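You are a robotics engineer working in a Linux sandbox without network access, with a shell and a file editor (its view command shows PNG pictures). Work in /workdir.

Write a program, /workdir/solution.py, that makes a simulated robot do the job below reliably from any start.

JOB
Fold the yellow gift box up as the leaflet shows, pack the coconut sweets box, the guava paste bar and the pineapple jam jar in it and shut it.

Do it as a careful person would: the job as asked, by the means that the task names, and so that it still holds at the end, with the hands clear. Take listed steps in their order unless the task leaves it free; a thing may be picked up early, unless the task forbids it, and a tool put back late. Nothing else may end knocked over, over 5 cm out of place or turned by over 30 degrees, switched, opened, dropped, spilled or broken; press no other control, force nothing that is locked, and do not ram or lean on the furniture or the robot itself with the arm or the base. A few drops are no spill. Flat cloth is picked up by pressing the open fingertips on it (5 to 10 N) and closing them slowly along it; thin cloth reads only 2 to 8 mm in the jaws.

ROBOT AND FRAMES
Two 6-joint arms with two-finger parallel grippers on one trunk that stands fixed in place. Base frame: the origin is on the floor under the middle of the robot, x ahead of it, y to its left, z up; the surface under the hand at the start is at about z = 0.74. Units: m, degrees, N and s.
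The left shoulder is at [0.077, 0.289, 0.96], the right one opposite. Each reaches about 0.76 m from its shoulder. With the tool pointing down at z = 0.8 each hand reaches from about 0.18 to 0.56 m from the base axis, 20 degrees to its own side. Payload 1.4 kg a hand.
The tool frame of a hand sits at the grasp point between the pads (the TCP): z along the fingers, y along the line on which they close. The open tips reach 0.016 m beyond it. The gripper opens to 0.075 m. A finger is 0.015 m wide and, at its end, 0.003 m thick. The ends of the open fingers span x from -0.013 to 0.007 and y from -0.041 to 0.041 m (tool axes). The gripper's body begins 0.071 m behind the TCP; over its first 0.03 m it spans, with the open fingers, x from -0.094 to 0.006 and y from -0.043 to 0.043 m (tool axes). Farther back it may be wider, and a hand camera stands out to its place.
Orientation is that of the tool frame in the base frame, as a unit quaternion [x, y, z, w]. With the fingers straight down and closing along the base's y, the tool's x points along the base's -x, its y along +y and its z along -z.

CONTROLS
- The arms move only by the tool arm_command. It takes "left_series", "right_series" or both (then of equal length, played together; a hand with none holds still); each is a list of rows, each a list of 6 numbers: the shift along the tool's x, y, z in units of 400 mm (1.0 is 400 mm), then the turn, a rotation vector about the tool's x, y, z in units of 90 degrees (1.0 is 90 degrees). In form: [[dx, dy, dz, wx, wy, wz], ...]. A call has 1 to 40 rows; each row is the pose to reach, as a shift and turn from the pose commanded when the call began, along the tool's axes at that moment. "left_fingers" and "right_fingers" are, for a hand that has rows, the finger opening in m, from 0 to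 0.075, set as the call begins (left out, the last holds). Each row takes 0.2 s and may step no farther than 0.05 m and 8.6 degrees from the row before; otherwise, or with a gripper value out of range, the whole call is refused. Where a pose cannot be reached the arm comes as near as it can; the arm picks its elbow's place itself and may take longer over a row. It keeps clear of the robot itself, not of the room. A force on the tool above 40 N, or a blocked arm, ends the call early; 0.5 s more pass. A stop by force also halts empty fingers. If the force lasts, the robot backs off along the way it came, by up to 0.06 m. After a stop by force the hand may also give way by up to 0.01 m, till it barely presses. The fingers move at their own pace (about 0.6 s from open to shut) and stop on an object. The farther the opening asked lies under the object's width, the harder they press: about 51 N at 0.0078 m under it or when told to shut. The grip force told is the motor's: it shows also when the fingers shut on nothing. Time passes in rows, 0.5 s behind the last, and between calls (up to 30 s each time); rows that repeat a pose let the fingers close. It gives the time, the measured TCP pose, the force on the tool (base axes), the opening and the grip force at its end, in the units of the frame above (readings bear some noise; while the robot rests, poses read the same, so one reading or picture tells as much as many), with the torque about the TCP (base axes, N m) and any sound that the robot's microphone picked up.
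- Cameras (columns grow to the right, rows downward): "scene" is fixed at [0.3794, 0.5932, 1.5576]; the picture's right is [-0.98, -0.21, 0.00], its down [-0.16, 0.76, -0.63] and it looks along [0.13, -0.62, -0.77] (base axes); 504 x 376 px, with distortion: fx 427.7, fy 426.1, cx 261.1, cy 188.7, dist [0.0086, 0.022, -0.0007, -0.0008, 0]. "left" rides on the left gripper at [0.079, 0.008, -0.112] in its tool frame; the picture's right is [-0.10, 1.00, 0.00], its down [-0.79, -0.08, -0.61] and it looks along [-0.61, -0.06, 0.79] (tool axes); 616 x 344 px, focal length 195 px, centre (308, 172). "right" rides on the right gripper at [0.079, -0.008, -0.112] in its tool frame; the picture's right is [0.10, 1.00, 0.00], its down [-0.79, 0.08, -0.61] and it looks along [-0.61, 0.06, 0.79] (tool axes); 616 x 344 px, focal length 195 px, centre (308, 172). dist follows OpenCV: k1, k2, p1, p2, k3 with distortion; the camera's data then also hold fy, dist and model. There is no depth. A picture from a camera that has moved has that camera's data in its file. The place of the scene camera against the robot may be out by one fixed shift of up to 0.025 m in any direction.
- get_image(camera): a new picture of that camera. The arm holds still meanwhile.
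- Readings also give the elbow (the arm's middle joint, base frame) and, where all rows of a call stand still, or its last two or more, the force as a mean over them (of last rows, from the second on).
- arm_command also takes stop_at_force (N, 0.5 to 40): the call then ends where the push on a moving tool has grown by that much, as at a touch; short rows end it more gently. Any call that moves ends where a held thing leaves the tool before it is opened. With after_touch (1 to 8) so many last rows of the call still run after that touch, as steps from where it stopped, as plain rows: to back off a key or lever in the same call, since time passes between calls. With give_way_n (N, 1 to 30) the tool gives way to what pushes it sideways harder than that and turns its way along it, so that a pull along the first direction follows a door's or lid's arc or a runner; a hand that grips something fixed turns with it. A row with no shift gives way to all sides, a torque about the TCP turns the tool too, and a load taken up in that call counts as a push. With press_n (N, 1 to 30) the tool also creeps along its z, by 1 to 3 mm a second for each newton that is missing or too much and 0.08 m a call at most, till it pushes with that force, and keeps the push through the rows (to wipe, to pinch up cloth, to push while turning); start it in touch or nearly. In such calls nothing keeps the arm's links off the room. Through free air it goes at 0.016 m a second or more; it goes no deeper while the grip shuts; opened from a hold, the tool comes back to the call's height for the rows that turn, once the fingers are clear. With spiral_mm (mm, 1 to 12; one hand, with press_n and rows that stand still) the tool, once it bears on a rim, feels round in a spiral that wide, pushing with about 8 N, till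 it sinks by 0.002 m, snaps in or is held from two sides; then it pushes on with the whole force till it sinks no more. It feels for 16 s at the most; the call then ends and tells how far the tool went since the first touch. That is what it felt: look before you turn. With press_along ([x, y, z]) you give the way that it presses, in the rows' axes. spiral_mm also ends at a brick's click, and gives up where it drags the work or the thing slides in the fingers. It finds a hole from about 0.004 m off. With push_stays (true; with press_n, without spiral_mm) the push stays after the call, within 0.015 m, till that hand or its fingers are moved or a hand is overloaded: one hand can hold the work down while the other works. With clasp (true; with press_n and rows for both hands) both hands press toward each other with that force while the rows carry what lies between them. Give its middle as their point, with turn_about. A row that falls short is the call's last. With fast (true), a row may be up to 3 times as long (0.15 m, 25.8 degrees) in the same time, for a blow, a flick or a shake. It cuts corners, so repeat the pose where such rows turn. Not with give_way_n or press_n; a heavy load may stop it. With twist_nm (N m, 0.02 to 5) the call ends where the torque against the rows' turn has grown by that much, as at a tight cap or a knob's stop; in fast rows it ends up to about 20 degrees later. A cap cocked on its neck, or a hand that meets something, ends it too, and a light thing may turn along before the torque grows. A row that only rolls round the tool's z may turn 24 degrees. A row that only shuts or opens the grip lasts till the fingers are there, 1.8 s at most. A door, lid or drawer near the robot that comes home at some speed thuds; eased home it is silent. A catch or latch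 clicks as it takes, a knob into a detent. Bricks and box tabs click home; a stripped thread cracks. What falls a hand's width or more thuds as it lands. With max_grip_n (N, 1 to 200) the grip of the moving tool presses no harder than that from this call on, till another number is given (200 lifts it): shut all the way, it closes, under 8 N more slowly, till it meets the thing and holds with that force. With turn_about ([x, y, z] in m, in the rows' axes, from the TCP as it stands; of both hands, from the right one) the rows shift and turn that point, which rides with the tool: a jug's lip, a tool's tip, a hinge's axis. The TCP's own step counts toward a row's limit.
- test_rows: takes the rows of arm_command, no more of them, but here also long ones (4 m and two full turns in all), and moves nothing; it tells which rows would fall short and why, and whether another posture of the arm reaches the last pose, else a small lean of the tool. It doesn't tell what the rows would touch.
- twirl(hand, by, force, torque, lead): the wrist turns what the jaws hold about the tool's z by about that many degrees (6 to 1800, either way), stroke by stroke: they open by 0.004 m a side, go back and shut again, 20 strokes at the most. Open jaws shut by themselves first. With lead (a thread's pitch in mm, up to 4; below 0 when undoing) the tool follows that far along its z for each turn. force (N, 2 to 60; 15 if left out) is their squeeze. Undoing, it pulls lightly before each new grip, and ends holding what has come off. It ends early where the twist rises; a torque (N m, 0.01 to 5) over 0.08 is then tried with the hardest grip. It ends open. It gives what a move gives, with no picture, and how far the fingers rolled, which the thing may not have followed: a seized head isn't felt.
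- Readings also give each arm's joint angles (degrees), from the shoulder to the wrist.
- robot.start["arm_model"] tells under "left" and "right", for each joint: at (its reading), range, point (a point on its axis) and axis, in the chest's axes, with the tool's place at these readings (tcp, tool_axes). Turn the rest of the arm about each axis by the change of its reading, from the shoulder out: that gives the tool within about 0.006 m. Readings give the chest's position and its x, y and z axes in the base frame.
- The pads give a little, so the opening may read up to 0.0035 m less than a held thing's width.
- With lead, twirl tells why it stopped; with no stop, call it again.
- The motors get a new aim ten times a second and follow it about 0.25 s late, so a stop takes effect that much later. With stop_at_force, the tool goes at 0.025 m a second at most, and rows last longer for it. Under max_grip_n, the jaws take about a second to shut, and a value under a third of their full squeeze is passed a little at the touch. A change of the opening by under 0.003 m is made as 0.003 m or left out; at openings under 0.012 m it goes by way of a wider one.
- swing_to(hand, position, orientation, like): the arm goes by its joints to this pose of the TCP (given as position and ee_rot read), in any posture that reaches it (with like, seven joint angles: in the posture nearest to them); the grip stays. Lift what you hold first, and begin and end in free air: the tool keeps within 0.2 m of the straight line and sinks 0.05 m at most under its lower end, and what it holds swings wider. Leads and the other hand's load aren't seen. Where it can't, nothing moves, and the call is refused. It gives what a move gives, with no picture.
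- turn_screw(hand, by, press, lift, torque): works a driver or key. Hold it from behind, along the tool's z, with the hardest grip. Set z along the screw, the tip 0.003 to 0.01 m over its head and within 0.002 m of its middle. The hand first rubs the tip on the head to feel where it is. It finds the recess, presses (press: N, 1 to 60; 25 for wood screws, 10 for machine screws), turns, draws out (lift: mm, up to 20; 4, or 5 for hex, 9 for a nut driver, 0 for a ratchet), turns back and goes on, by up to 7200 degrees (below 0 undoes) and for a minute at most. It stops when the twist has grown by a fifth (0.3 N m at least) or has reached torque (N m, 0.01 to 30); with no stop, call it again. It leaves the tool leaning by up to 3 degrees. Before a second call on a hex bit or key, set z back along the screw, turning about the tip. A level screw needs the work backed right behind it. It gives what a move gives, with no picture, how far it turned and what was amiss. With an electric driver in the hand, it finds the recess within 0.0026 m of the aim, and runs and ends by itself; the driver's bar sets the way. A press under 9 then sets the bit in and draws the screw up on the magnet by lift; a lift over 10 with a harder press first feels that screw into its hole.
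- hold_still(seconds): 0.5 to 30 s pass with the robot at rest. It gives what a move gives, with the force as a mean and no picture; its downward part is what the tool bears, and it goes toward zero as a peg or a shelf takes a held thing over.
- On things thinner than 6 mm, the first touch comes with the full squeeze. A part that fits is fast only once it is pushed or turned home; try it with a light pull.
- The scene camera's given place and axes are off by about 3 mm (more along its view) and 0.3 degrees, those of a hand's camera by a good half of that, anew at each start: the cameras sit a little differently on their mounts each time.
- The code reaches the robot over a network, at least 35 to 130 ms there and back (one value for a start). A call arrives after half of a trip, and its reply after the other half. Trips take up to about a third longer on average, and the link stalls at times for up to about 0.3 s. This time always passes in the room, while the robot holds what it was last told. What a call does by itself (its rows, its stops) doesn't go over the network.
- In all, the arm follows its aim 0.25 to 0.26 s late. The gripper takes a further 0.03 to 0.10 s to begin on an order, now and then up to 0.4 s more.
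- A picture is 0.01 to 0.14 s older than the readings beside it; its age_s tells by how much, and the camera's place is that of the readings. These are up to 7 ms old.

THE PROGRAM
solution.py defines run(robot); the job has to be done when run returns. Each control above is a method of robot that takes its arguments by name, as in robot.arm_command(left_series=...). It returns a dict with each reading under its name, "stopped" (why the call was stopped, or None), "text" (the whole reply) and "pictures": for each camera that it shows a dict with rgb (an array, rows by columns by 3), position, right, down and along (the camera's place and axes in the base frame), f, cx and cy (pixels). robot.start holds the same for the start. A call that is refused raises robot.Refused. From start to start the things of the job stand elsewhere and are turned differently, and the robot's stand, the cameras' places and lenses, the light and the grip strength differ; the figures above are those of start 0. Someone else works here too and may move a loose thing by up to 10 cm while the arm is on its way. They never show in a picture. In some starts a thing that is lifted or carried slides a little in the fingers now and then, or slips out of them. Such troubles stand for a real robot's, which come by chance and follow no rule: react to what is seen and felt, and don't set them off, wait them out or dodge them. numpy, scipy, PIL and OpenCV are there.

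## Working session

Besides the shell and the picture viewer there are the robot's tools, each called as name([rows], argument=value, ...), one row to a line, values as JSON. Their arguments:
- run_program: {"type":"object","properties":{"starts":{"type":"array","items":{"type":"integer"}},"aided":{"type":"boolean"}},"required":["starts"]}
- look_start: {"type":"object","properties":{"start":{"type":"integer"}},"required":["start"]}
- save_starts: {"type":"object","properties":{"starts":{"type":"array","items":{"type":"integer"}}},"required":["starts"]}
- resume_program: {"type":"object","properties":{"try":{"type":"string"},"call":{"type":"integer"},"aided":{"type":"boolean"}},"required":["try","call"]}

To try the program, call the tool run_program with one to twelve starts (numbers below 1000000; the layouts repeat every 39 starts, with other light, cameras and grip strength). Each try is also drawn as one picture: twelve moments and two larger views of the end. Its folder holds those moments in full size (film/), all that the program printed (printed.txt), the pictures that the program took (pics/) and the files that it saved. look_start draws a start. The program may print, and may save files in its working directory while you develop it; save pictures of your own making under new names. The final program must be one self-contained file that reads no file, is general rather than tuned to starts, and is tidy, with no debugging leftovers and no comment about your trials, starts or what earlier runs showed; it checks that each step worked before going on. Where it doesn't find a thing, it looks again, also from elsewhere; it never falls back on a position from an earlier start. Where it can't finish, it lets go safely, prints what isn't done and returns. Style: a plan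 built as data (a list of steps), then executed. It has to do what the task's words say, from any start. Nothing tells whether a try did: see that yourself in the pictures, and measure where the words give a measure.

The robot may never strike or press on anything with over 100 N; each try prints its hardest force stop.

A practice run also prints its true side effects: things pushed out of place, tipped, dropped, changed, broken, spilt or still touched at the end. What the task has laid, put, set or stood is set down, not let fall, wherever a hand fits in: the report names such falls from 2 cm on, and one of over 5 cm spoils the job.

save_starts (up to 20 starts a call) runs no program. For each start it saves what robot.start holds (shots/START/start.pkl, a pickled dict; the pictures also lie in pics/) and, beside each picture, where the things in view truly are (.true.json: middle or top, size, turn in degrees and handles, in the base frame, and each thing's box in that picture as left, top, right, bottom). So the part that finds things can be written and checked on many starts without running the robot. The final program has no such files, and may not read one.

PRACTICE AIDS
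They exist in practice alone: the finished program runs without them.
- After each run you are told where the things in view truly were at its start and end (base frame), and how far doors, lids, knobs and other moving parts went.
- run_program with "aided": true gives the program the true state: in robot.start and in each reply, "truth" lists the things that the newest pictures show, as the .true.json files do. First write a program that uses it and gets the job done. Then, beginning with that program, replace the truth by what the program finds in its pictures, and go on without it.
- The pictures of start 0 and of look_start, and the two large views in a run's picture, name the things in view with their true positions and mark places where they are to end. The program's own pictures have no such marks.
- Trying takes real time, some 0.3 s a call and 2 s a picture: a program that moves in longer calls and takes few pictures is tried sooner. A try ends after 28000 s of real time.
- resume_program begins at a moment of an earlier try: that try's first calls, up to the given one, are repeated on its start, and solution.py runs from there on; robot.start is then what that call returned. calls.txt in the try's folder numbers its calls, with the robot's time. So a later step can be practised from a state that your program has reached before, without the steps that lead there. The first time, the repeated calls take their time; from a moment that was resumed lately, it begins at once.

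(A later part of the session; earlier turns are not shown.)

```bash
cd /workdir; cat new/h_shut.py new/i_plan.py new/z_dev.py
```

```text
# ------------------------------------------------------------------ shutting

def fold_tuck(job):
    """Pinch the tuck flap and roll it toward the front."""
    def at(angle, tilt=0, r=34):
        return job.crease("tuck") @ jaws(angle, r, -28, -28, -1, 0, angle + tilt)

    job.approach("right", lambda: at(job.angle["tuck"] + 5, 20, 72), 34)
    start, back = job.angle["tuck"] + 5, job.box[:3, 0]
    job.move("right", at(start, 10), step=12)
    job.shut_on_card("right")
    job.angle["lid"] = 3
    job.move("right", [at(a) for a in np.linspace(start, 88, 6)[1:3]], push=back * 1.8)
    job.move("right", [at(a) for a in np.linspace(start, 88, 6)[3:]], push=back * 2.2, hold=2)
    job.rig.wait(15)
    job.move("right", [at(70), at(55)], push=NO_PUSH)
    job.stay("right", opening=26, hold=2)
    job.move("right", at(55, r=75), step=15)
    job.angle["tuck"] = 52
    job.look("tuck")


def on_lid(lid, r):
    """Point on the lid's outer face, in the box."""
    return np.array([57.5, 10, 53.4]) + r * way(90 + lid) + CARD / 2 * way(lid)


def on_tuck(lid, tuck, off=0):
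    return on_lid(lid, 108.5) - CARD / 2 * way(lid) + 29 * way(90 + lid + tuck) + (CARD / 2 + off) * way(lid + tuck)


def straddle(job, near, far, lean=None, opening=None):
    """Hand pose and opening with one fingertip at a point and the other at, or toward, a point farther back."""
    span = far - near
    lean = np.degrees(np.arctan2(span[2], span[0])) if lean is None else lean
    opening = opening or norm(span)
    fingers = rot(way(lean), -np.interp(lean, (-24, 30), (22, 0))) @ way(lean - 90)
    return job.box @ aim(near, fingers, (0, 1, 0), -opening / 2), opening


def moment(angle, rest):
    """What a crease takes to be bent to an angle (N mm)."""
    return min((3.7 if rest > 20 else 8) * (angle - rest) + 20, 130 + 0.5 * angle)


def shut_lid(job):
    """Squeeze the tuck flap against the lid, and swing both down till the flap is inside the front wall."""
    def wide(lid, tuck, lean=-24, off=0):
        return straddle(job, on_tuck(lid, tuck, off), on_lid(lid, 82.5), lean, 44)[0]

    job.approach("left", lambda: wide(job.angle["lid"], job.angle["tuck"], -5, 40), 44)
    start, rest, turn = job.angle["lid"], job.angle["tuck"], job.box[:3, :3]
    job.move("left", wide(start, rest, off=12))
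    for lid, tuck in ((start, rest), (start + 3, max(rest, 70)), (start + 5, 88), (start + 5, 103)):
        lever = 29 * way(90 + lid + tuck)
        levers = np.array([lever, lever + 108.5 * way(90 + lid)])
        u, z = np.linalg.solve(np.c_[-levers[:, 2], levers[:, 0]], [moment(tuck, rest), moment(lid, start)])
        job.move("left", wide(lid, tuck), push=turn @ (u, 0, z), step=8)
    for lid, tuck, along in ((14, 112, 7), (14, 126, 8), (14, 140, 8), (30, 140, 4.5), (45, 140, 3), (60, 140, 2), (72, 140, 1.5)):
        swing = (lid > 14) * moment(lid, start) / 130
        lid = max(lid, start + 8)
        job.move("left", *straddle(job, on_tuck(lid, tuck), on_lid(lid, 82.5)),
                 turn @ (-along * way(90 + lid) - swing * way(lid)), step=8, max_grip_n=30)
    for u, z, lid, force in ((-40, 58, 75, 2), (-50, 60, 75, 2.2), (-62, 63, 76, 2.4), (-75, 66, 77, 2.6), (-79, 62, 84, 3.5),
                             (-80, 56, 91, 5), (-80, 56, 91, 9)):
        job.move("left", *straddle(job, np.array([u, 10, z]), on_lid(lid, 82.5)), (0, 0, -force), step=6)
    job.rig.wait(5)
    job.move("left", shift(z=70) @ job.rig.arm["left"].goal, push=NO_PUSH)
    job.angle.update(lid=89, tuck=90)
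    job.park("left")
    job.look("lid")


def press_lid(job):
    """Press on the lid near its front edge with the fingertips."""
    def at(height):
        return job.box @ poke((-35, 0, height), 20, 0, 180)

    job.approach("right", lambda: at(125), 0)
    job.move("right", at(70))
    job.move("right", at(53), push=(0, 0, -8), step=4, hold=5)
    job.move("right", at(125), push=NO_PUSH)
    job.park("right")
    job.look("lid")


# ------------------------------------------------------------------ the plan

ATTEMPTS = 3

# A step's action runs with the box at a place; grip brings it there and, if held is set, holds it meanwhile.
# The step is done once its creases stand at least at the given angles.
Step = namedtuple("Step", "text action arguments grip place held creases", defaults=((), None, None, True, {}))
HELD_LEFT = dict(grip=FRONT["left"], place=place(435, 212, 5))
HELD_RIGHT = dict(grip=FRONT["right"], place=place(450, 155, 5))
PACKING = dict(place=place(410, 110, 32), held=False)

PLAN = [
    Step("measure the arms", measure_arms),
    Step("start the front wall's crease", start_front, creases={"front": 28}),
    Step("raise the front wall", raise_front, creases={"front": 40}),
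    Step("raise the back wall", raise_back, (), TURNING, place(378, 255, -90), creases={"back": 83}),
    Step("turn the box toward the robot", Job.release, (), TURNING, place(445, 195, -5)),
    *[Step(f"fold the {ear} in", fold_flap, (ear,), **hold, creases={ear: 55})
      for side, hold in (("right", HELD_LEFT), ("left", HELD_RIGHT)) for ear in (side + " back ear", side + " front ear")],
    Step("raise the left wall", raise_side, ("left",), **HELD_RIGHT, creases={"left outer": 25}),
    Step("lock the left wall", lock_side, ("left",), **HELD_RIGHT),
    Step("raise the right wall", raise_side, ("right",), **HELD_LEFT, creases={"right outer": 25}),
    Step("lock the right wall", lock_side, ("right",), **HELD_LEFT),
    Step("pack the coconut sweets box", pack, (COCONUT,), FRONT["left"], **PACKING),
    Step("pack the guava paste bar", pack, (GUAVA,), SIDE, **PACKING),
    Step("pack the pineapple jam jar", pack, (JAR,), SIDE, **PACKING),
    Step("turn the box back", Job.release, (), SIDE, place(400, 30, 0)),
    Step("fold the right wing in", fold_flap, ("right wing",), LID["left"], place(400, 30, 0), creases={"right wing": 65}),
    Step("fold the left wing in", fold_flap, ("left wing",), LID["right"], place(400, 30, 0), creases={"left wing": 65}),
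    Step("fold the tuck flap", fold_tuck, (), SIDE, place(430, 120, -10), creases={"tuck": 38}),
    Step("shut the lid", shut_lid, (), SIDE, place(415, 125, 45), False, {"lid": 78}),
    Step("press the lid home", press_lid, creases={"lid": 85}),
]


def prepare(job, step):
    if step.grip and (step.held or np.any(np.greater(gap(job.box, step.place), (25, 8)))):
        job.hold(step.grip, step.place)
    if not step.held:
        job.clear()


def check(job, step):
    for name, least in step.creases.items():
        if job.angle[name] < least:
            raise Trouble(f"the {name} crease stands at only {job.angle[name]:.0f} degrees")


def attempt(job, step):
    """Try a step once, and tell whether it is done. After a trouble, let go and see how far it has come."""
    try:
        prepare(job, step)
        step.action(job, *step.arguments)
        check(job, step)
        return True
    except Trouble as trouble:
        print(f"{step.text}: {trouble}")
    job.withdraw()
    if step.creases:
        with suppress(Trouble):
            job.look(*step.creases)
            check(job, step)
            return True
    return False


def run(robot):
    job = Job(robot)
    for k, step in enumerate(PLAN):
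        if not any(attempt(job, step) for _ in range(ATTEMPTS)):
            print("Not done:", "; ".join(step.text for step in PLAN[k:]))
            return
    job.withdraw()
    print("The box is folded, packed and shut.")
# ---- development aids
import pickle, time
NAMES={'front':'front wall','back':'back wall','lid':'lid','tuck':'tuck flap'}
for _w in HANDS: NAMES.update({_w+' front ear':_w+' front ear',_w+' back ear':_w+' back ear',_w+' outer':_w+' outer wall',_w+' top':_w+' wall top',_w+' inner':_w+' inner wall',_w+' wing':_w+' lid wing'})
def short(k): return k if ' ' not in k else k[0].upper()+''.join(w[0] for w in k.split()[1:])
def true_angles(things):
    T={t['name']:t for t in things or []}; return {k:T['yellow gift box '+v]['now'] for k,v in NAMES.items() if 'yellow gift box '+v in T}
def true_box(things):
    T={t['name']:t for t in things or []}; P=[];Q=[]
    known={'front wall':(-56.5,0),'back wall':(56.5,0),'left outer wall':(0,98.2),'right outer wall':(0,-98.2)}
    for n,p in known.items():
        if 'yellow gift box '+n in T: P.append(p); Q.append(T['yellow gift box '+n]['pivot'][:2])
    if 'yellow gift box' in T: P.append((0,0)); Q.append(T['yellow gift box']['centre'][:2])
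    if len(P)<2: return None
    P=np.array(P)@[1,1j];Q=np.array(Q)@[1,1j]*1000
    a=np.angle(np.sum((Q-Q.mean())*np.conj(P-P.mean()))); t=Q.mean()-P.mean()*np.exp(1j*a)
    return place(t.real,t.imag,np.degrees(a))
import sys
DETAIL=[]
def both(*a): note(*a); print(*a)
def note(*a): DETAIL.append(' '.join(map(str,a)))
np.set_printoptions(precision=2, suppress=True, linewidth=200)
class Spy:
    def __init__(s,robot): s.robot=robot; s.start=robot.start; s.Refused=robot.Refused; s.log=[]; s.n=0; s.truth=robot.start.get('truth'); s.job=None; s.marks={}; s.step=''; s.t=0
    def __getattr__(s,name):
        def call(**kw):
            r=getattr(s.robot,name)(**kw); s.n+=1; s.truth=r.get('truth',s.truth); s.t=r.get('t',s.t)
            f=sys._getframe(1); where=[]
            while f: where+=[(f.f_code.co_name,f.f_lineno)]; f=f.f_back
            where=[w for w in where if w[0] not in('call','follow','move','stay','<listcomp>','<genexpr>','view','wait')]; where=where[:[w[0] for w in where].index('attempt')] if 'attempt' in [w[0] for w in where] else where[:1]
            J=s.job; e=dict(n=s.n,name=name,step=s.step,where=where,r=dict(r),kw={k:v for k,v in kw.items() if not k.endswith('series')})
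            if 'pictures' in r: e['r']['pictures']={c:dict(p,rgb=cv2.imencode('.png',p['rgb'])[1]) for c,p in r['pictures'].items()}
            if J: e.update(gauge=getattr(J,'gauge',np.eye(4)),box=J.box,angle=dict(J.angle),loose=set(J.loose),grip=J.grip and tuple(J.grip),scene=J.rig.scene,arm={h:dict(goal=a.goal,errors=a.errors.copy(),heading=a.heading,q=a.q,push=a.push,width=a.width,mount=a.mount) for h,a in J.rig.arm.items()})
            s.log.append(e)
            if r.get('stopped') or 'out of reach' in r['text']: note('  !',s.n,(r['stopped'] or 'reach')[:50],where[-1:])
            return r
        return call
    def save(s): open('detail.txt','w').write('\n'.join(DETAIL)+'\n'); pickle.dump(s.log,open('log.pkl','wb')); pickle.dump(s.marks,open('marks.pkl','wb'))
def angles_text(A,names=None): return ' '.join('%s%.0f'%(short(k),v) for k,v in A.items() if (abs(v)>1.5 if names is None else k in names))
GRIPS=lambda: [*FRONT.values(),TURNING,SIDE,*LID.values()]
class Dev(Job):
    def look(s,*changed):
        spy=s.rig.robot
        if type(spy.robot).__name__=='Mock': s.loose.update(changed); s.angle['front']=max(s.angle['front'],41*('front' in changed)); return
        Job.look(s,*changed); B=true_box(spy.truth); A=true_angles(spy.truth)
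        if B is not None:
            s.gauge=getattr(s,'gauge',np.eye(4)); d=planar(s.box)-planar(s.gauge@B); bad={k:s.angle[k]-v for k,v in A.items() if abs(s.angle[k]-v)>(5 if k in('front','back','lid','tuck') else 25 if k not in changed else 18)}
            if norm(d[:2])>6 or abs(d[2])>2 or bad: note('  look',spy.n,d.round(),angles_text(bad))
_search,_fit=search_good,fit_good
def _report(kind,good,T,score):
    J=SPY[0].job; J.gauge=getattr(J,'gauge',np.eye(4)); t=[t for t in SPY[0].truth or [] if t['name']==good.name]
    d=np.r_[1000*(T[:3,3]-apply(J.gauge,t[0]['centre']))+(0,0,good.size[2]/2),0 if good is JAR else (planar(T)[2]-t[0]['yaw']+90)%180-90].round().astype(int).tolist() if t else None
    if score<.6 or d is None or norm(d[:2])>7: note('  ',kind,SPY[0].n,good.name[:4],'%.2f'%score,d)
def search_good(view,good,near,far):
    if SPY and type(SPY[0].robot).__name__=='Mock': return (near if far<=40 else SPY[0].robot.good(good.name)),1
    r=_search(view,good,near,far)
    if SPY and far!=40: _report('search',good,*r)
    return r
def fit_good(views,good,T):
    if SPY and type(SPY[0].robot).__name__=='Mock': return T,1
    r=_fit(views,good,T)
    if SPY and len(views)>1: _report('fit',good,*r)
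    return r
SPY=[]
def freeze(J): return pickle.dumps(dict(job={k:(tuple(v) if k=='grip' and v else v) for k,v in J.__dict__.items() if k!='rig'},rig={k:v for k,v in J.rig.__dict__.items() if k not in('robot','reply','arm')},arm={h:dict(a.__dict__) for h,a in J.rig.arm.items()}))
def thaw(spy,blob):
    S=pickle.loads(blob); J=Dev.__new__(Dev); J.__dict__.update(S['job']); J.rig=rig=Rig.__new__(Rig); rig.__dict__.update(S['rig'],robot=spy,reply=spy.start,arm={})
    if J.grip: J.grip=next((g for g in GRIPS() if tuple(g)[:2]+tuple(g)[3:6]==J.grip[:2]+J.grip[3:6]),None) or Grip(*J.grip)
    for h,d in S['arm'].items(): rig.arm[h]=Arm.__new__(Arm); rig.arm[h].__dict__.update(d)
    return J
def dev_run(robot,last=99,run=None,first=0,attempts=3,at=None):
    spy=Spy(robot); SPY.append(spy)
    if run: spy.n,blob=pickle.load(open(f'/workdir/runs/{run}/marks.pkl','rb'))[first]; J=thaw(spy,blob)
    else: J=Dev(spy)
    if at:
        e=next(e for e in pickle.load(open(f'/workdir/runs/{run}/log.pkl','rb')) if e['n']==at); J.box,J.angle,J.loose,J.grip=e['box'],e['angle'],e['loose'],None; spy.n=at; spy.job=J; J.rig.clicks=0
        for h,a in J.rig.arm.items(): a.read(spy.start); a.heading=e['arm'][h]['heading']
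        J.rig.resync(HANDS)
    spy.job=J
    try:
        for k,step in list(enumerate(PLAN))[first:last+1]:
            spy.step=k; spy.marks[k]=(spy.n,freeze(J)); before=true_angles(spy.truth)
            for _ in range(attempts):
                ok=attempt(J,step); B=true_box(spy.truth); A=true_angles(spy.truth)
                if k==0 and B is not None: J.gauge=J.box@inv(B); note('gauge',planar(J.box)-planar(B),J.edge)
                (note if ok else both)(k,'ok' if ok else 'FAIL','n%d t%d'%(spy.n,spy.t),'' if B is None else '(%d,%d,%d)'%tuple(planar(B)),angles_text(A,[n for n in A if abs(A[n]-before.get(n,A[n]))>2 or n in step.creases]))
                if ok: break
            else: return
            spy.marks[k+1]=(spy.n,freeze(J))
        if last==99: J.withdraw(); print('END',spy.n,spy.t,'lid est %.1f'%J.angle['lid'])
    finally: spy.save()
```

```bash
cd /workdir; cat new/a_geom.py new/b_blank.py new/c_see.py
```

```text
"""Folds a flat gift box with two arms, packs three sweets in it and shuts it.

Poses are 4 x 4 matrices in the base frame, in metres. The box's own frame has u toward the lid, v to its left
and z up; places on the box are written in millimetres and all angles in degrees.
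"""
from collections import namedtuple
from contextlib import suppress

import cv2
import numpy as np
from numpy.linalg import inv, norm
from scipy.ndimage import map_coordinates
from scipy.optimize import least_squares
from scipy.spatial.transform import Rotation

HANDS = ("left", "right")
OTHER = {"left": "right", "right": "left"}
SIGN = {"left": 1, "right": -1}
TABLE = 0.74


class Trouble(Exception):
    """A step can't be carried on as it was begun."""


# ------------------------------------------------------------------ geometry

def unit(v):
    v = np.asarray(v, float)
    return v / (norm(v, axis=-1, keepdims=True) + 1e-12)


def cs(degrees):
    return np.cos(np.radians(degrees)), np.sin(np.radians(degrees))


def way(degrees):
    """Direction in a frame's x-z plane."""
    return np.insert(cs(degrees), 1, 0)


def spin(vector):
    return cv2.Rodrigues(np.array(vector, float))[0]


def rot(axis, degrees):
    axis = np.eye(3)["xyz".index(axis)] if isinstance(axis, str) else axis
    return spin(np.radians(degrees) * unit(axis))


def rotvec(R):
    return Rotation.from_matrix(R[:3, :3]).as_rotvec()


def pose(position=(0, 0, 0), R=np.eye(3)):
    T = np.eye(4)
    T[:3, :3], T[:3, 3] = R, position
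    return T


def shift(x=0, y=0, z=0):
    return pose(np.array([x, y, z]) / 1000)


def twist(x):
    return pose(x[:3], spin(x[3:6]))


def apply(T, points):
    return np.asarray(points) @ T[:3, :3].T + T[:3, 3]


def between(A, B, s):
    return pose(A[:3, 3] + s * (B[:3, 3] - A[:3, 3]), A[:3, :3] @ spin(s * rotvec(A[:3, :3].T @ B[:3, :3])))


def gap(A, B):
    """Distance (mm) and turn between two poses."""
    return 1000 * norm(A[:3, 3] - B[:3, 3]), np.degrees(norm(rotvec(A[:3, :3].T @ B[:3, :3])))


def place(x, y, yaw):
    """Pose of something that lies on the table."""
    return pose((x / 1000, y / 1000, TABLE), rot("z", yaw))


def planar(T):
    return np.array([1000 * T[0, 3], 1000 * T[1, 3], np.degrees(np.arctan2(T[1, 0], T[0, 0]))])


def aim(at, fingers, camera, side=0.0):
    """Hand pose with the fingertips at a place (mm). With side, it is the tip that lies so far along the tool's y."""
    z = unit(fingers)
    y = unit(np.cross(z, camera))
    R = np.stack([np.cross(y, z), y, z], 1)
    return pose((np.array(at) - R @ (0, side, 16)) / 1000, R)


def poke(at, lean, heading, camera):
    """Hand pose with the fingers leaning toward one heading and the camera standing out toward another."""
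    R = rot("z", heading) @ rot("y", -lean)
    return aim(at, R @ (0, 0, -1), R @ rot("z", camera - heading) @ (1, 0, 0))


def polar(r, angle, along=0.0, off=0.0):
    """Point in a crease's frame, on a flap that stands at an angle; off is toward the flap's outer face."""
    return r * way(angle) + off * way(angle - 90) + (0, along, 0)


def jaws(angle, r, along, slant=0.0, camera=1, off=0.0, tilt=None, side=0.0):
    """Hand pose in a crease's frame: the fingers lie in the flap's plane, or at tilt, and point at the crease."""
    R = rot("y", -(angle if tilt is None else tilt)) @ rot("z", slant)
    return aim(polar(r, angle, along, off), R @ (-1, 0, 0), R @ (0, camera, 0), side)


# ------------------------------------------------------------------ the blank

CARD = 2.7
Panel = namedtuple("Panel", "parent crease outward outline")


def cut_blank():
    """Every panel with its parent, a point on its crease, the way from there into it, and its outline."""
    def both_halves(half):
        return half + [(u, -v) for u, v in half[::-1]]

    def arc(u, v, r, first, last, count):
        return [(u + r * cs(a)[0], v + r * cs(a)[1]) for a in np.linspace(first, last, count)]

    ear = [(60, 95), (104.5, 95), (103.5, 122), (91, 147), (63, 147), (60, 143.5)]
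    inner = [(54, 156.2), (51, 206), (39.5, 206), (39, 209), (20, 209), (19.5, 206)]
    wing = [(109, 87.3), (208, 87.3), (194.5, 129.5), (156, 129.5), (135, 117), (119, 104), (111, 94)]
    panels = {
        "base": Panel(None, None, None, both_halves([(-56.5, 98.2), (56.5, 98.2)])),
        "front": Panel("base", (-56.5, 0), (-1, 0), both_halves([(-56.5, 95), (-107, 95)] + arc(-107, 0, 11, 90, 15, 4))),
        "back": Panel("base", (56.5, 0), (1, 0), both_halves([(56.5, 95), (107.5, 95)])),
        "lid": Panel("back", (107.5, 0), (1, 0), both_halves([(107.5, 87.3), (216, 87.3)])),
        "tuck": Panel("lid", (216, 0), (1, 0), both_halves([(216, 82.5)] + arc(238.5, 60.5, 22, 90, 0, 5))),
    }
    for side, s in SIGN.items():
        for name, parent, v, outline in (
                ("front ear", "front", 95, [(-u, v) for u, v in ear]),
                ("back ear", "back", 95, ear),
                ("outer", "base", 98.2, [(-57, 98.2), (57, 98.2), (57, 149.3), (-57, 149.3)]),
                ("top", side + " outer", 149.3, [(-54, 149.3), (54, 149.3), (54, 156.2), (-54, 156.2)]),
                ("inner", side + " top", 156.2, inner + [(-u, v) for u, v in inner[::-1]]),
                ("wing", "lid", 87.3, wing)):
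            panels[f"{side} {name}"] = Panel(parent, (0, s * v), (0, s), [(u, s * v) for u, v in outline])
    return panels


PANELS = cut_blank()


def panel_poses(angle):
    """How each panel has moved from where it lay in the flat blank."""
    poses = {"base": np.eye(4)}
    for name, panel in list(PANELS.items())[1:]:
        pivot = np.array([*panel.crease, CARD / 2]) / 1000
        R = rot((panel.outward[1], -panel.outward[0], 0), angle.get(name, 0))
        poses[name] = poses[panel.parent] @ pose(pivot - R @ pivot, R)
    return poses


def crease_frame(name, angle):
    """Frame of a panel's crease in the box: x where the panel would lie unfolded, y along the crease."""
    panel = PANELS[name]
    heading = np.degrees(np.arctan2(panel.outward[1], panel.outward[0]))
    return panel_poses(angle)[panel.parent] @ shift(*panel.crease, CARD / 2) @ pose(R=rot("z", heading))


def carried_by(name, parent):
    return name is not None and (name == parent or carried_by(PANELS[name].parent, parent))


def rim_points(outline, spacing=5):
    """Points (m) along a panel's outline on its lower face, and the outline's direction there."""
    points, tangents = [], []
    for a, b in zip(np.array(outline), np.roll(outline, -1, 0)):
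        count = max(1, round(norm(b - a) / spacing))
        points += [(*(a + (b - a) * (k + 0.5) / count), 0) for k in range(count)]
        tangents += [(*unit(b - a), 0)] * count
    return np.array(points) / 1000, np.array(tangents)


def face_points(outline, spacing=14):
    """Points (m) spread evenly over a panel."""
    grid = np.mgrid[-280:281:spacing, -280:281:spacing].reshape(2, -1).T + 0.5
    inside = [(u, v, CARD / 2) for u, v in grid if cv2.pointPolygonTest(np.float32(outline), (u, v), False) > 0]
    return np.reshape(inside, (-1, 3)) / 1000


FACES = {name: face_points(panel.outline) for name, panel in PANELS.items()}
RIMS = {name: rim_points(panel.outline) for name, panel in PANELS.items()}
RIM_PANEL = np.concatenate([[name] * len(rim[0]) for name, rim in RIMS.items()])


def rims(box, angle):
    """The rim points of all panels in the base frame: on the lower and upper faces, and their directions."""
    poses = [(box @ T, RIMS[name]) for name, T in panel_poses(angle).items()]
    lower = np.concatenate([apply(T, rim[0]) for T, rim in poses])
    upper = np.concatenate([apply(T, rim[0] + (0, 0, CARD / 1000)) for T, rim in poses])
    return lower, upper, np.concatenate([rim[1] @ T[:3, :3].T for T, rim in poses])


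# ------------------------------------------------------------------ seeing

def camera_pose(picture):
    axes = np.array([picture["right"], picture["down"], picture["along"]]).T
    return pose(picture["position"], Rotation.from_matrix(axes).as_matrix())


def sample(image, pixels, order=1):
    return map_coordinates(image, [pixels[..., 1], pixels[..., 0]], order=order, mode="constant")


class View:
    """A picture, its camera's pose, how far (mm, degrees) that pose may be out, and the hulls of the arms."""

    def __init__(self, picture, T, doubt, hulls):
        self.picture, self.given, self.T = picture, T, T
        self.doubt = np.repeat([doubt[0] / 1000, np.radians(doubt[1])], 3)
        self.rgb = picture["rgb"].astype(np.float32)
        red, green, blue = smooth = np.moveaxis(cv2.GaussianBlur(self.rgb, (0, 0), 0.7), -1, 0)
        ink = cv2.morphologyEx(np.log(green + 8), cv2.MORPH_BLACKHAT, np.ones((9, 9)))
        self.shades, self.free = [*np.log(smooth + 8), cv2.GaussianBlur(ink, (0, 0), 2)], ~self.cover(hulls)
        self.yellow = self.rgb[..., :2].mean(-1) - self.rgb[..., 2]
        self.card = ((green - blue) > 0.36 * (green + blue + 12)) & (green > 0.55 * red)
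        self.bare = ~self.card & self.free
        self.other = self.bare & (np.maximum(red, green) > 70)
        self.vote = self.card - 1.0 * self.other

    def project(self, points):
        """Pixels of points, and whether they lie before the camera."""
        c, local = self.picture, apply(inv(self.T), points)
        x, y = np.moveaxis(local[..., :2] / np.maximum(local[..., 2:], 0.01), -1, 0)
        if "dist" in c:
            k1, k2, p1, p2, k3 = c["dist"]
            r2 = x * x + y * y
            scale = 1 + r2 * (k1 + r2 * (k2 + r2 * k3))
            x, y = (x * scale + 2 * p1 * x * y + p2 * (r2 + 2 * x * x), y * scale + p1 * (r2 + 2 * y * y) + 2 * p2 * x * y)
        return np.stack([c["cx"] - 0.5 + c["f"] * x, c["cy"] - 0.5 + c.get("fy", c["f"]) * y], -1), local[..., 2] > 0.02

    def shades_at(self, points):
        """Logarithms of the colours at points, with the darkness of fine print there, and whether they are in sight."""
        pixels, ahead = self.project(points)
        return np.stack([sample(shade, pixels) for shade in self.shades], -1), sample(self.free, pixels, 0) & ahead

    def cover(self, hulls):
        """The pixels that convex bodies would cover."""
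        mask = np.zeros(self.rgb.shape[:2], np.uint8)
        for pixels, ahead in map(self.project, hulls):
            if ahead.sum() > 2:
                cv2.fillConvexPoly(mask, cv2.convexHull(np.round(np.clip(pixels[ahead], -4000, 4000)).astype(np.int32)), 1)
        return mask > 0

    def silhouette(self, lower, upper):
        """The pixels that the box would cover."""
        mask = np.zeros(self.card.shape, np.uint8)
        for face in (lower, upper):
            pixels, ahead = self.project(face)
            pixels = np.round(np.clip(pixels, -4000, 4000) * 8).astype(np.int32)
            for name in PANELS:
                outline = pixels[(RIM_PANEL == name) & ahead]
                if len(outline) > 2:
                    cv2.fillPoly(mask, [outline], 1, shift=3)
        return cv2.morphologyEx(mask, cv2.MORPH_CLOSE, np.ones((3, 3), np.uint8))

    def edges(self, lower, upper, tangents, reach):
        """Match the box's silhouette to the yellow's edge, within reach (m).

        Gives the rim points that found an edge, their places, how their pixels move outward as they move,
        how far outward the edge lies, and how many rim points were in plain sight."""
        mask = self.silhouette(lower, upper)
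        (low, ahead), high = self.project(lower), self.project(upper)[0]
        normals = unit(self.project(lower + tangents * 0.001)[0] - low) @ ((0, 1), (-1, 0))
        middle = (low + high) / 2
        beyond = 2.5 + np.abs(np.sum((high - low) * normals, 1, keepdims=True)) / 2
        normals *= np.where(sample(mask, middle + normals * beyond, 0), -1, 1)[:, None]
        outer = np.sum((high - low) * normals, 1, keepdims=True) > 0
        points, pixels = np.where(outer, upper, lower), np.where(outer, high, low)
        inside = np.all((pixels > 6) & (pixels < np.array(mask.shape[::-1]) - 7), 1)
        bare = [sample(mask, pixels + normals * step, 0) for step in (-3, 2, 5)]
        k = np.flatnonzero(ahead & inside & (bare[0] > 0) & (bare[1] + bare[2] == 0))
        points, pixels, normals = points[k], pixels[k], normals[k]

        span = np.clip(reach * self.picture["f"] / norm(points - self.T[:3, 3], axis=1), 2, 40)
        steps = np.linspace(-1, 1, 41) * span[:, None]
        line = pixels[:, None] + steps[..., None] * normals[:, None]
        out = normals[:, None]
        fall = sample(self.yellow, line - 0.8 * out) - sample(self.yellow, line + 0.8 * out)
        fall *= sample(self.card, line - 2.5 * out, 0) & sample(self.other, line + 3 * out, 0)
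        best = np.argmax(fall * (1 - 0.5 * np.linspace(-1, 1, 41) ** 2), 1)
        found = fall[np.arange(len(k)), best] > 10
        slopes = np.stack([np.sum((self.project(points + 1e-4 * e)[0] - pixels) * normals, 1) for e in np.eye(3)], 1) / 1e-4
        in_sight = np.all([sample(self.card | self.other, pixels + normals * step, 0) for step in (-3, 3)], 0)
        return k[found], points[found], slopes[found], steps[np.arange(len(k)), best][found], in_sight.sum()


def fit_box(views, box, angle, loose={}, reaches=(24, 16, 10, 6, 4, 3, 3), doubt=(30, 10)):
    """Fit the box's place, the loose creases and the cameras' small errors to the silhouettes in all views.

    Loose tells by how much each such crease may have turned. Gives the place, the angles, and the numbers
    of rim points that agree and that were in sight."""
    start, own = dict(angle), 3 + len(loose)
    for view in views:
        view.T = view.given
    spread = np.concatenate([[doubt[0] / 1000] * 2, np.radians([doubt[1], *loose.values()])] + [v.doubt for v in views])
    moved = [np.array([carried_by(name, crease) for name in RIM_PANEL]) for crease in loose]
    x, origin = np.zeros(len(spread)), planar(box)
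    for reach in reaches:
        shape, rows, misses, in_sight = rims(box, angle), [], [], 0
        creases = [box @ crease_frame(name, angle) for name in loose]
        for i, view in enumerate(views):
            k, points, slopes, miss, count = view.edges(*shape, reach / 1000)
            row = np.zeros((len(k), len(x)))
            row[:, :2], row[:, 2] = slopes[:, :2], np.cross(points - box[:3, 3], slopes)[:, 2]
            for j, crease in enumerate(creases):
                row[:, 3 + j] = -np.cross(points - crease[:3, 3], slopes) @ crease[:3, 1] * moved[j][k]
            R = view.T[:3, :3]
            row[:, own + 6 * i:own + 6 * i + 6] = -np.c_[slopes @ R, np.cross(points - view.T[:3, 3], slopes) @ R]
            rows.append(row)
            misses.append(miss)
            in_sight += count
        J, miss, step = np.concatenate(rows), np.concatenate(misses), np.zeros(len(x))
        for scale in (reach / 2, reach / 3, reach / 4, reach / 5):
            weight = 1 / (scale ** 2 + (miss - J @ step) ** 2) / 4
            step = np.linalg.solve(J.T * weight @ J + np.diag(spread ** -2.0), J.T @ (weight * miss) - x / spread ** 2)
        x += step
        box = place(*(origin + np.r_[1000 * x[:2], np.degrees(x[2])]))
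        angle = {**start, **{name: start[name] + np.degrees(x[3 + j]) for j, name in enumerate(loose)}}
        for i, view in enumerate(views):
            view.T = view.given @ twist(x[own + 6 * i:])
    return box, angle, int(np.sum(np.abs(miss - J @ step) < 1.2)), int(in_sight)


def search_box(views, near, angle, far, turn):
    """The place, up to so far from an expected one, at which most of the box falls on yellow."""
    points = np.concatenate([apply(T, FACES[name]) for name, T in panel_poses(angle).items()])
    best, votes = planar(near), [cv2.blur(view.vote, (3, 3)) for view in views]
    for view in views:
        view.T = view.given
    for far, turn, every, degrees in ((far, turn, 15, 5), (12, 4, 4, 2)):
        shifts, yaws = every * np.arange(-(far // every), far // every + 1), np.arange(-turn, turn + 1, degrees)
        grid = np.stack(np.meshgrid(shifts, shifts, [0]), -1).reshape(-1, 3)
        scores = np.zeros((len(yaws), len(grid)))
        for i, yaw in enumerate(yaws):
            spots = apply(place(*(best + (0, 0, yaw))), points) + grid[:, None] / 1000
            for view, vote in zip(views, votes):
                pixels, ahead = view.project(spots)
                scores[i] += np.sum(sample(vote, pixels, 0) * ahead, 1)
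        i, j = np.unravel_index(np.argmax(scores), scores.shape)
        best = best + grid[j] + (0, 0, yaws[i])
    return place(*best)


def scan_crease(views, box, angle, name, options):
    """The angle of one crease, out of some options, that explains the pictures best."""
    def score(option):
        shape = rims(box, {**angle, name: option})[:2]
        return sum(np.sum(view.vote[view.silhouette(*shape) > 0]) for view in views)
    scores = np.array([score(option) for option in options])
    return options[np.argmax(scores - 0.3 * np.abs(np.array(options) - angle[name]))]


# A thing to pack: its size; its top's colour (red and blue against green), how far that may differ, and how much
# dark print the top bears; and its place along the box.
Good = namedtuple("Good", "name size colour spread ink slot")
COCONUT = Good("coconut sweets box", (72, 42, 30), (0.10, -0.17), (0.13, 0.11), 0.05, 53)
GUAVA = Good("guava paste bar", (72, 36, 24), (0.62, -0.15), (0.25, 0.15), 0, 1)
JAR = Good("pineapple jam jar", (43, 43, 39), (0.3, -1.1), (0.2, 0.65), 0, -52)


def foot_of(good):
    """Points round a thing's foot, and the outward directions there."""
    corners = [cs(a) for a in range(0, 360, 18)] if good is JAR else [(1, 1), (-1, 1), (-1, -1), (1, -1)]
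    points, tangents = rim_points(np.multiply(corners, good.size[:2]) / 2, 9)
    return points, np.cross(tangents, (0, 0, 1))


def placed(poses, points):
    return np.einsum("nij,mj->nmi", poses[:, :3, :3], points) + poses[:, None, :3, 3]


def top_match(view, good, poses):
    """How well, from 0 to 1, the picture shows a thing's colour and print where each pose has its top."""
    foot = foot_of(good)[0]
    shades, seen = view.shades_at(placed(poses, np.r_[0.8 * foot[::2], 0.4 * foot[::2]] + (0, 0, good.size[2] / 1000)))
    colour = np.exp(-0.5 * np.sum(((shades[..., :3:2] - shades[..., 1:2] - good.colour) / good.spread) ** 2, -1))
    colour *= seen & (shades.max(-1) > 4)
    ink = np.mean(colour * np.minimum(shades[..., 3], 0.2), 1)
    return np.minimum(0.25 + colour.mean(1), 1) * np.minimum((ink + 0.001) / (good.ink + 0.001), 1)


def edge_match(view, good, poses, across):
    """How well, from 0 to 1, the picture shows edges that run round a thing's top and foot in each pose."""
    def contrast(direction):
        ends = [foot + s * across / 1000 * direction for s in (-1, 1)]
        (one, one_seen), (two, two_seen) = (view.shades_at(placed(poses, np.r_[end + up, end])) for end in ends)
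        return np.sum((one - two)[..., :3] ** 2, -1), one_seen & two_seen

    (foot, outward), up = foot_of(good), np.array([0, 0, good.size[2] / 1000])
    facing = np.sum((placed(poses, foot + outward) - placed(poses, foot)) * (view.given[:3, 3] - placed(poses, foot)), -1) > 0
    (step, seen), along = contrast(outward), contrast(np.cross(outward, (0, 0, 1)))[0]
    support = np.where(seen, np.maximum(step - along, 0) / (step + along + 0.015), 0.2)
    return np.average(support, 1, np.c_[np.ones(facing.shape), 0.6 * facing])


def varied(T, far, every, rises, turns):
    """Poses on a grid around one."""
    shifts = every * np.arange(-(far // every), far // every + 1)
    grid = np.stack(np.meshgrid(shifts, shifts, rises), -1).reshape(-1, 3) / 1000
    poses = np.repeat([pose(T[:3, 3], rot("z", turn) @ T[:3, :3]) for turn in turns], len(grid), 0)
    poses[:, :3, 3] += np.tile(grid, (len(turns), 1))
    return poses


def fit_good(views, good, T):
    """The pose near a given one that explains all views best, and how well it explains the last of them."""
    for far, every, across in ((3, 3, 3), (3, 1.5, 2), (1, 1, 1.5)):
        poses = varied(T, far, every, (-every, 0, every), [0] if good is JAR else np.arange(-2, 3) * every)
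        poses = poses[np.abs(poses[:, 2, 3] - TABLE - 0.005) < 0.007]
        scores = [edge_match(view, good, poses, across) * top_match(view, good, poses) for view in views]
        best = np.argmax(np.sum(scores, 0))
        T = poses[best]
    return T, scores[-1][best]


def search_good(view, good, near, far):
    """A thing's likeliest pose up to so far from a place, and how well it explains the picture."""
    poses = varied(near, far, 4, [0], [0])
    if good is not JAR:
        middle = good._replace(size=(30, 30, good.size[2]))
        poses = poses[np.argsort(-top_match(view, middle, poses))[:400]]
        poses = np.concatenate([poses @ pose(R=rot("z", turn)) for turn in range(0, 180, 10)])
    scores, found = edge_match(view, good, poses, 3) * top_match(view, good, poses), []
    for _ in range(5):
        best = poses[np.argmax(scores)]
        found.append(fit_good([view], good, best))
        scores[norm(poses - best, axis=1)[:, 3] < 0.008] = 0
    return max(found, key=lambda pair: pair[1])
```

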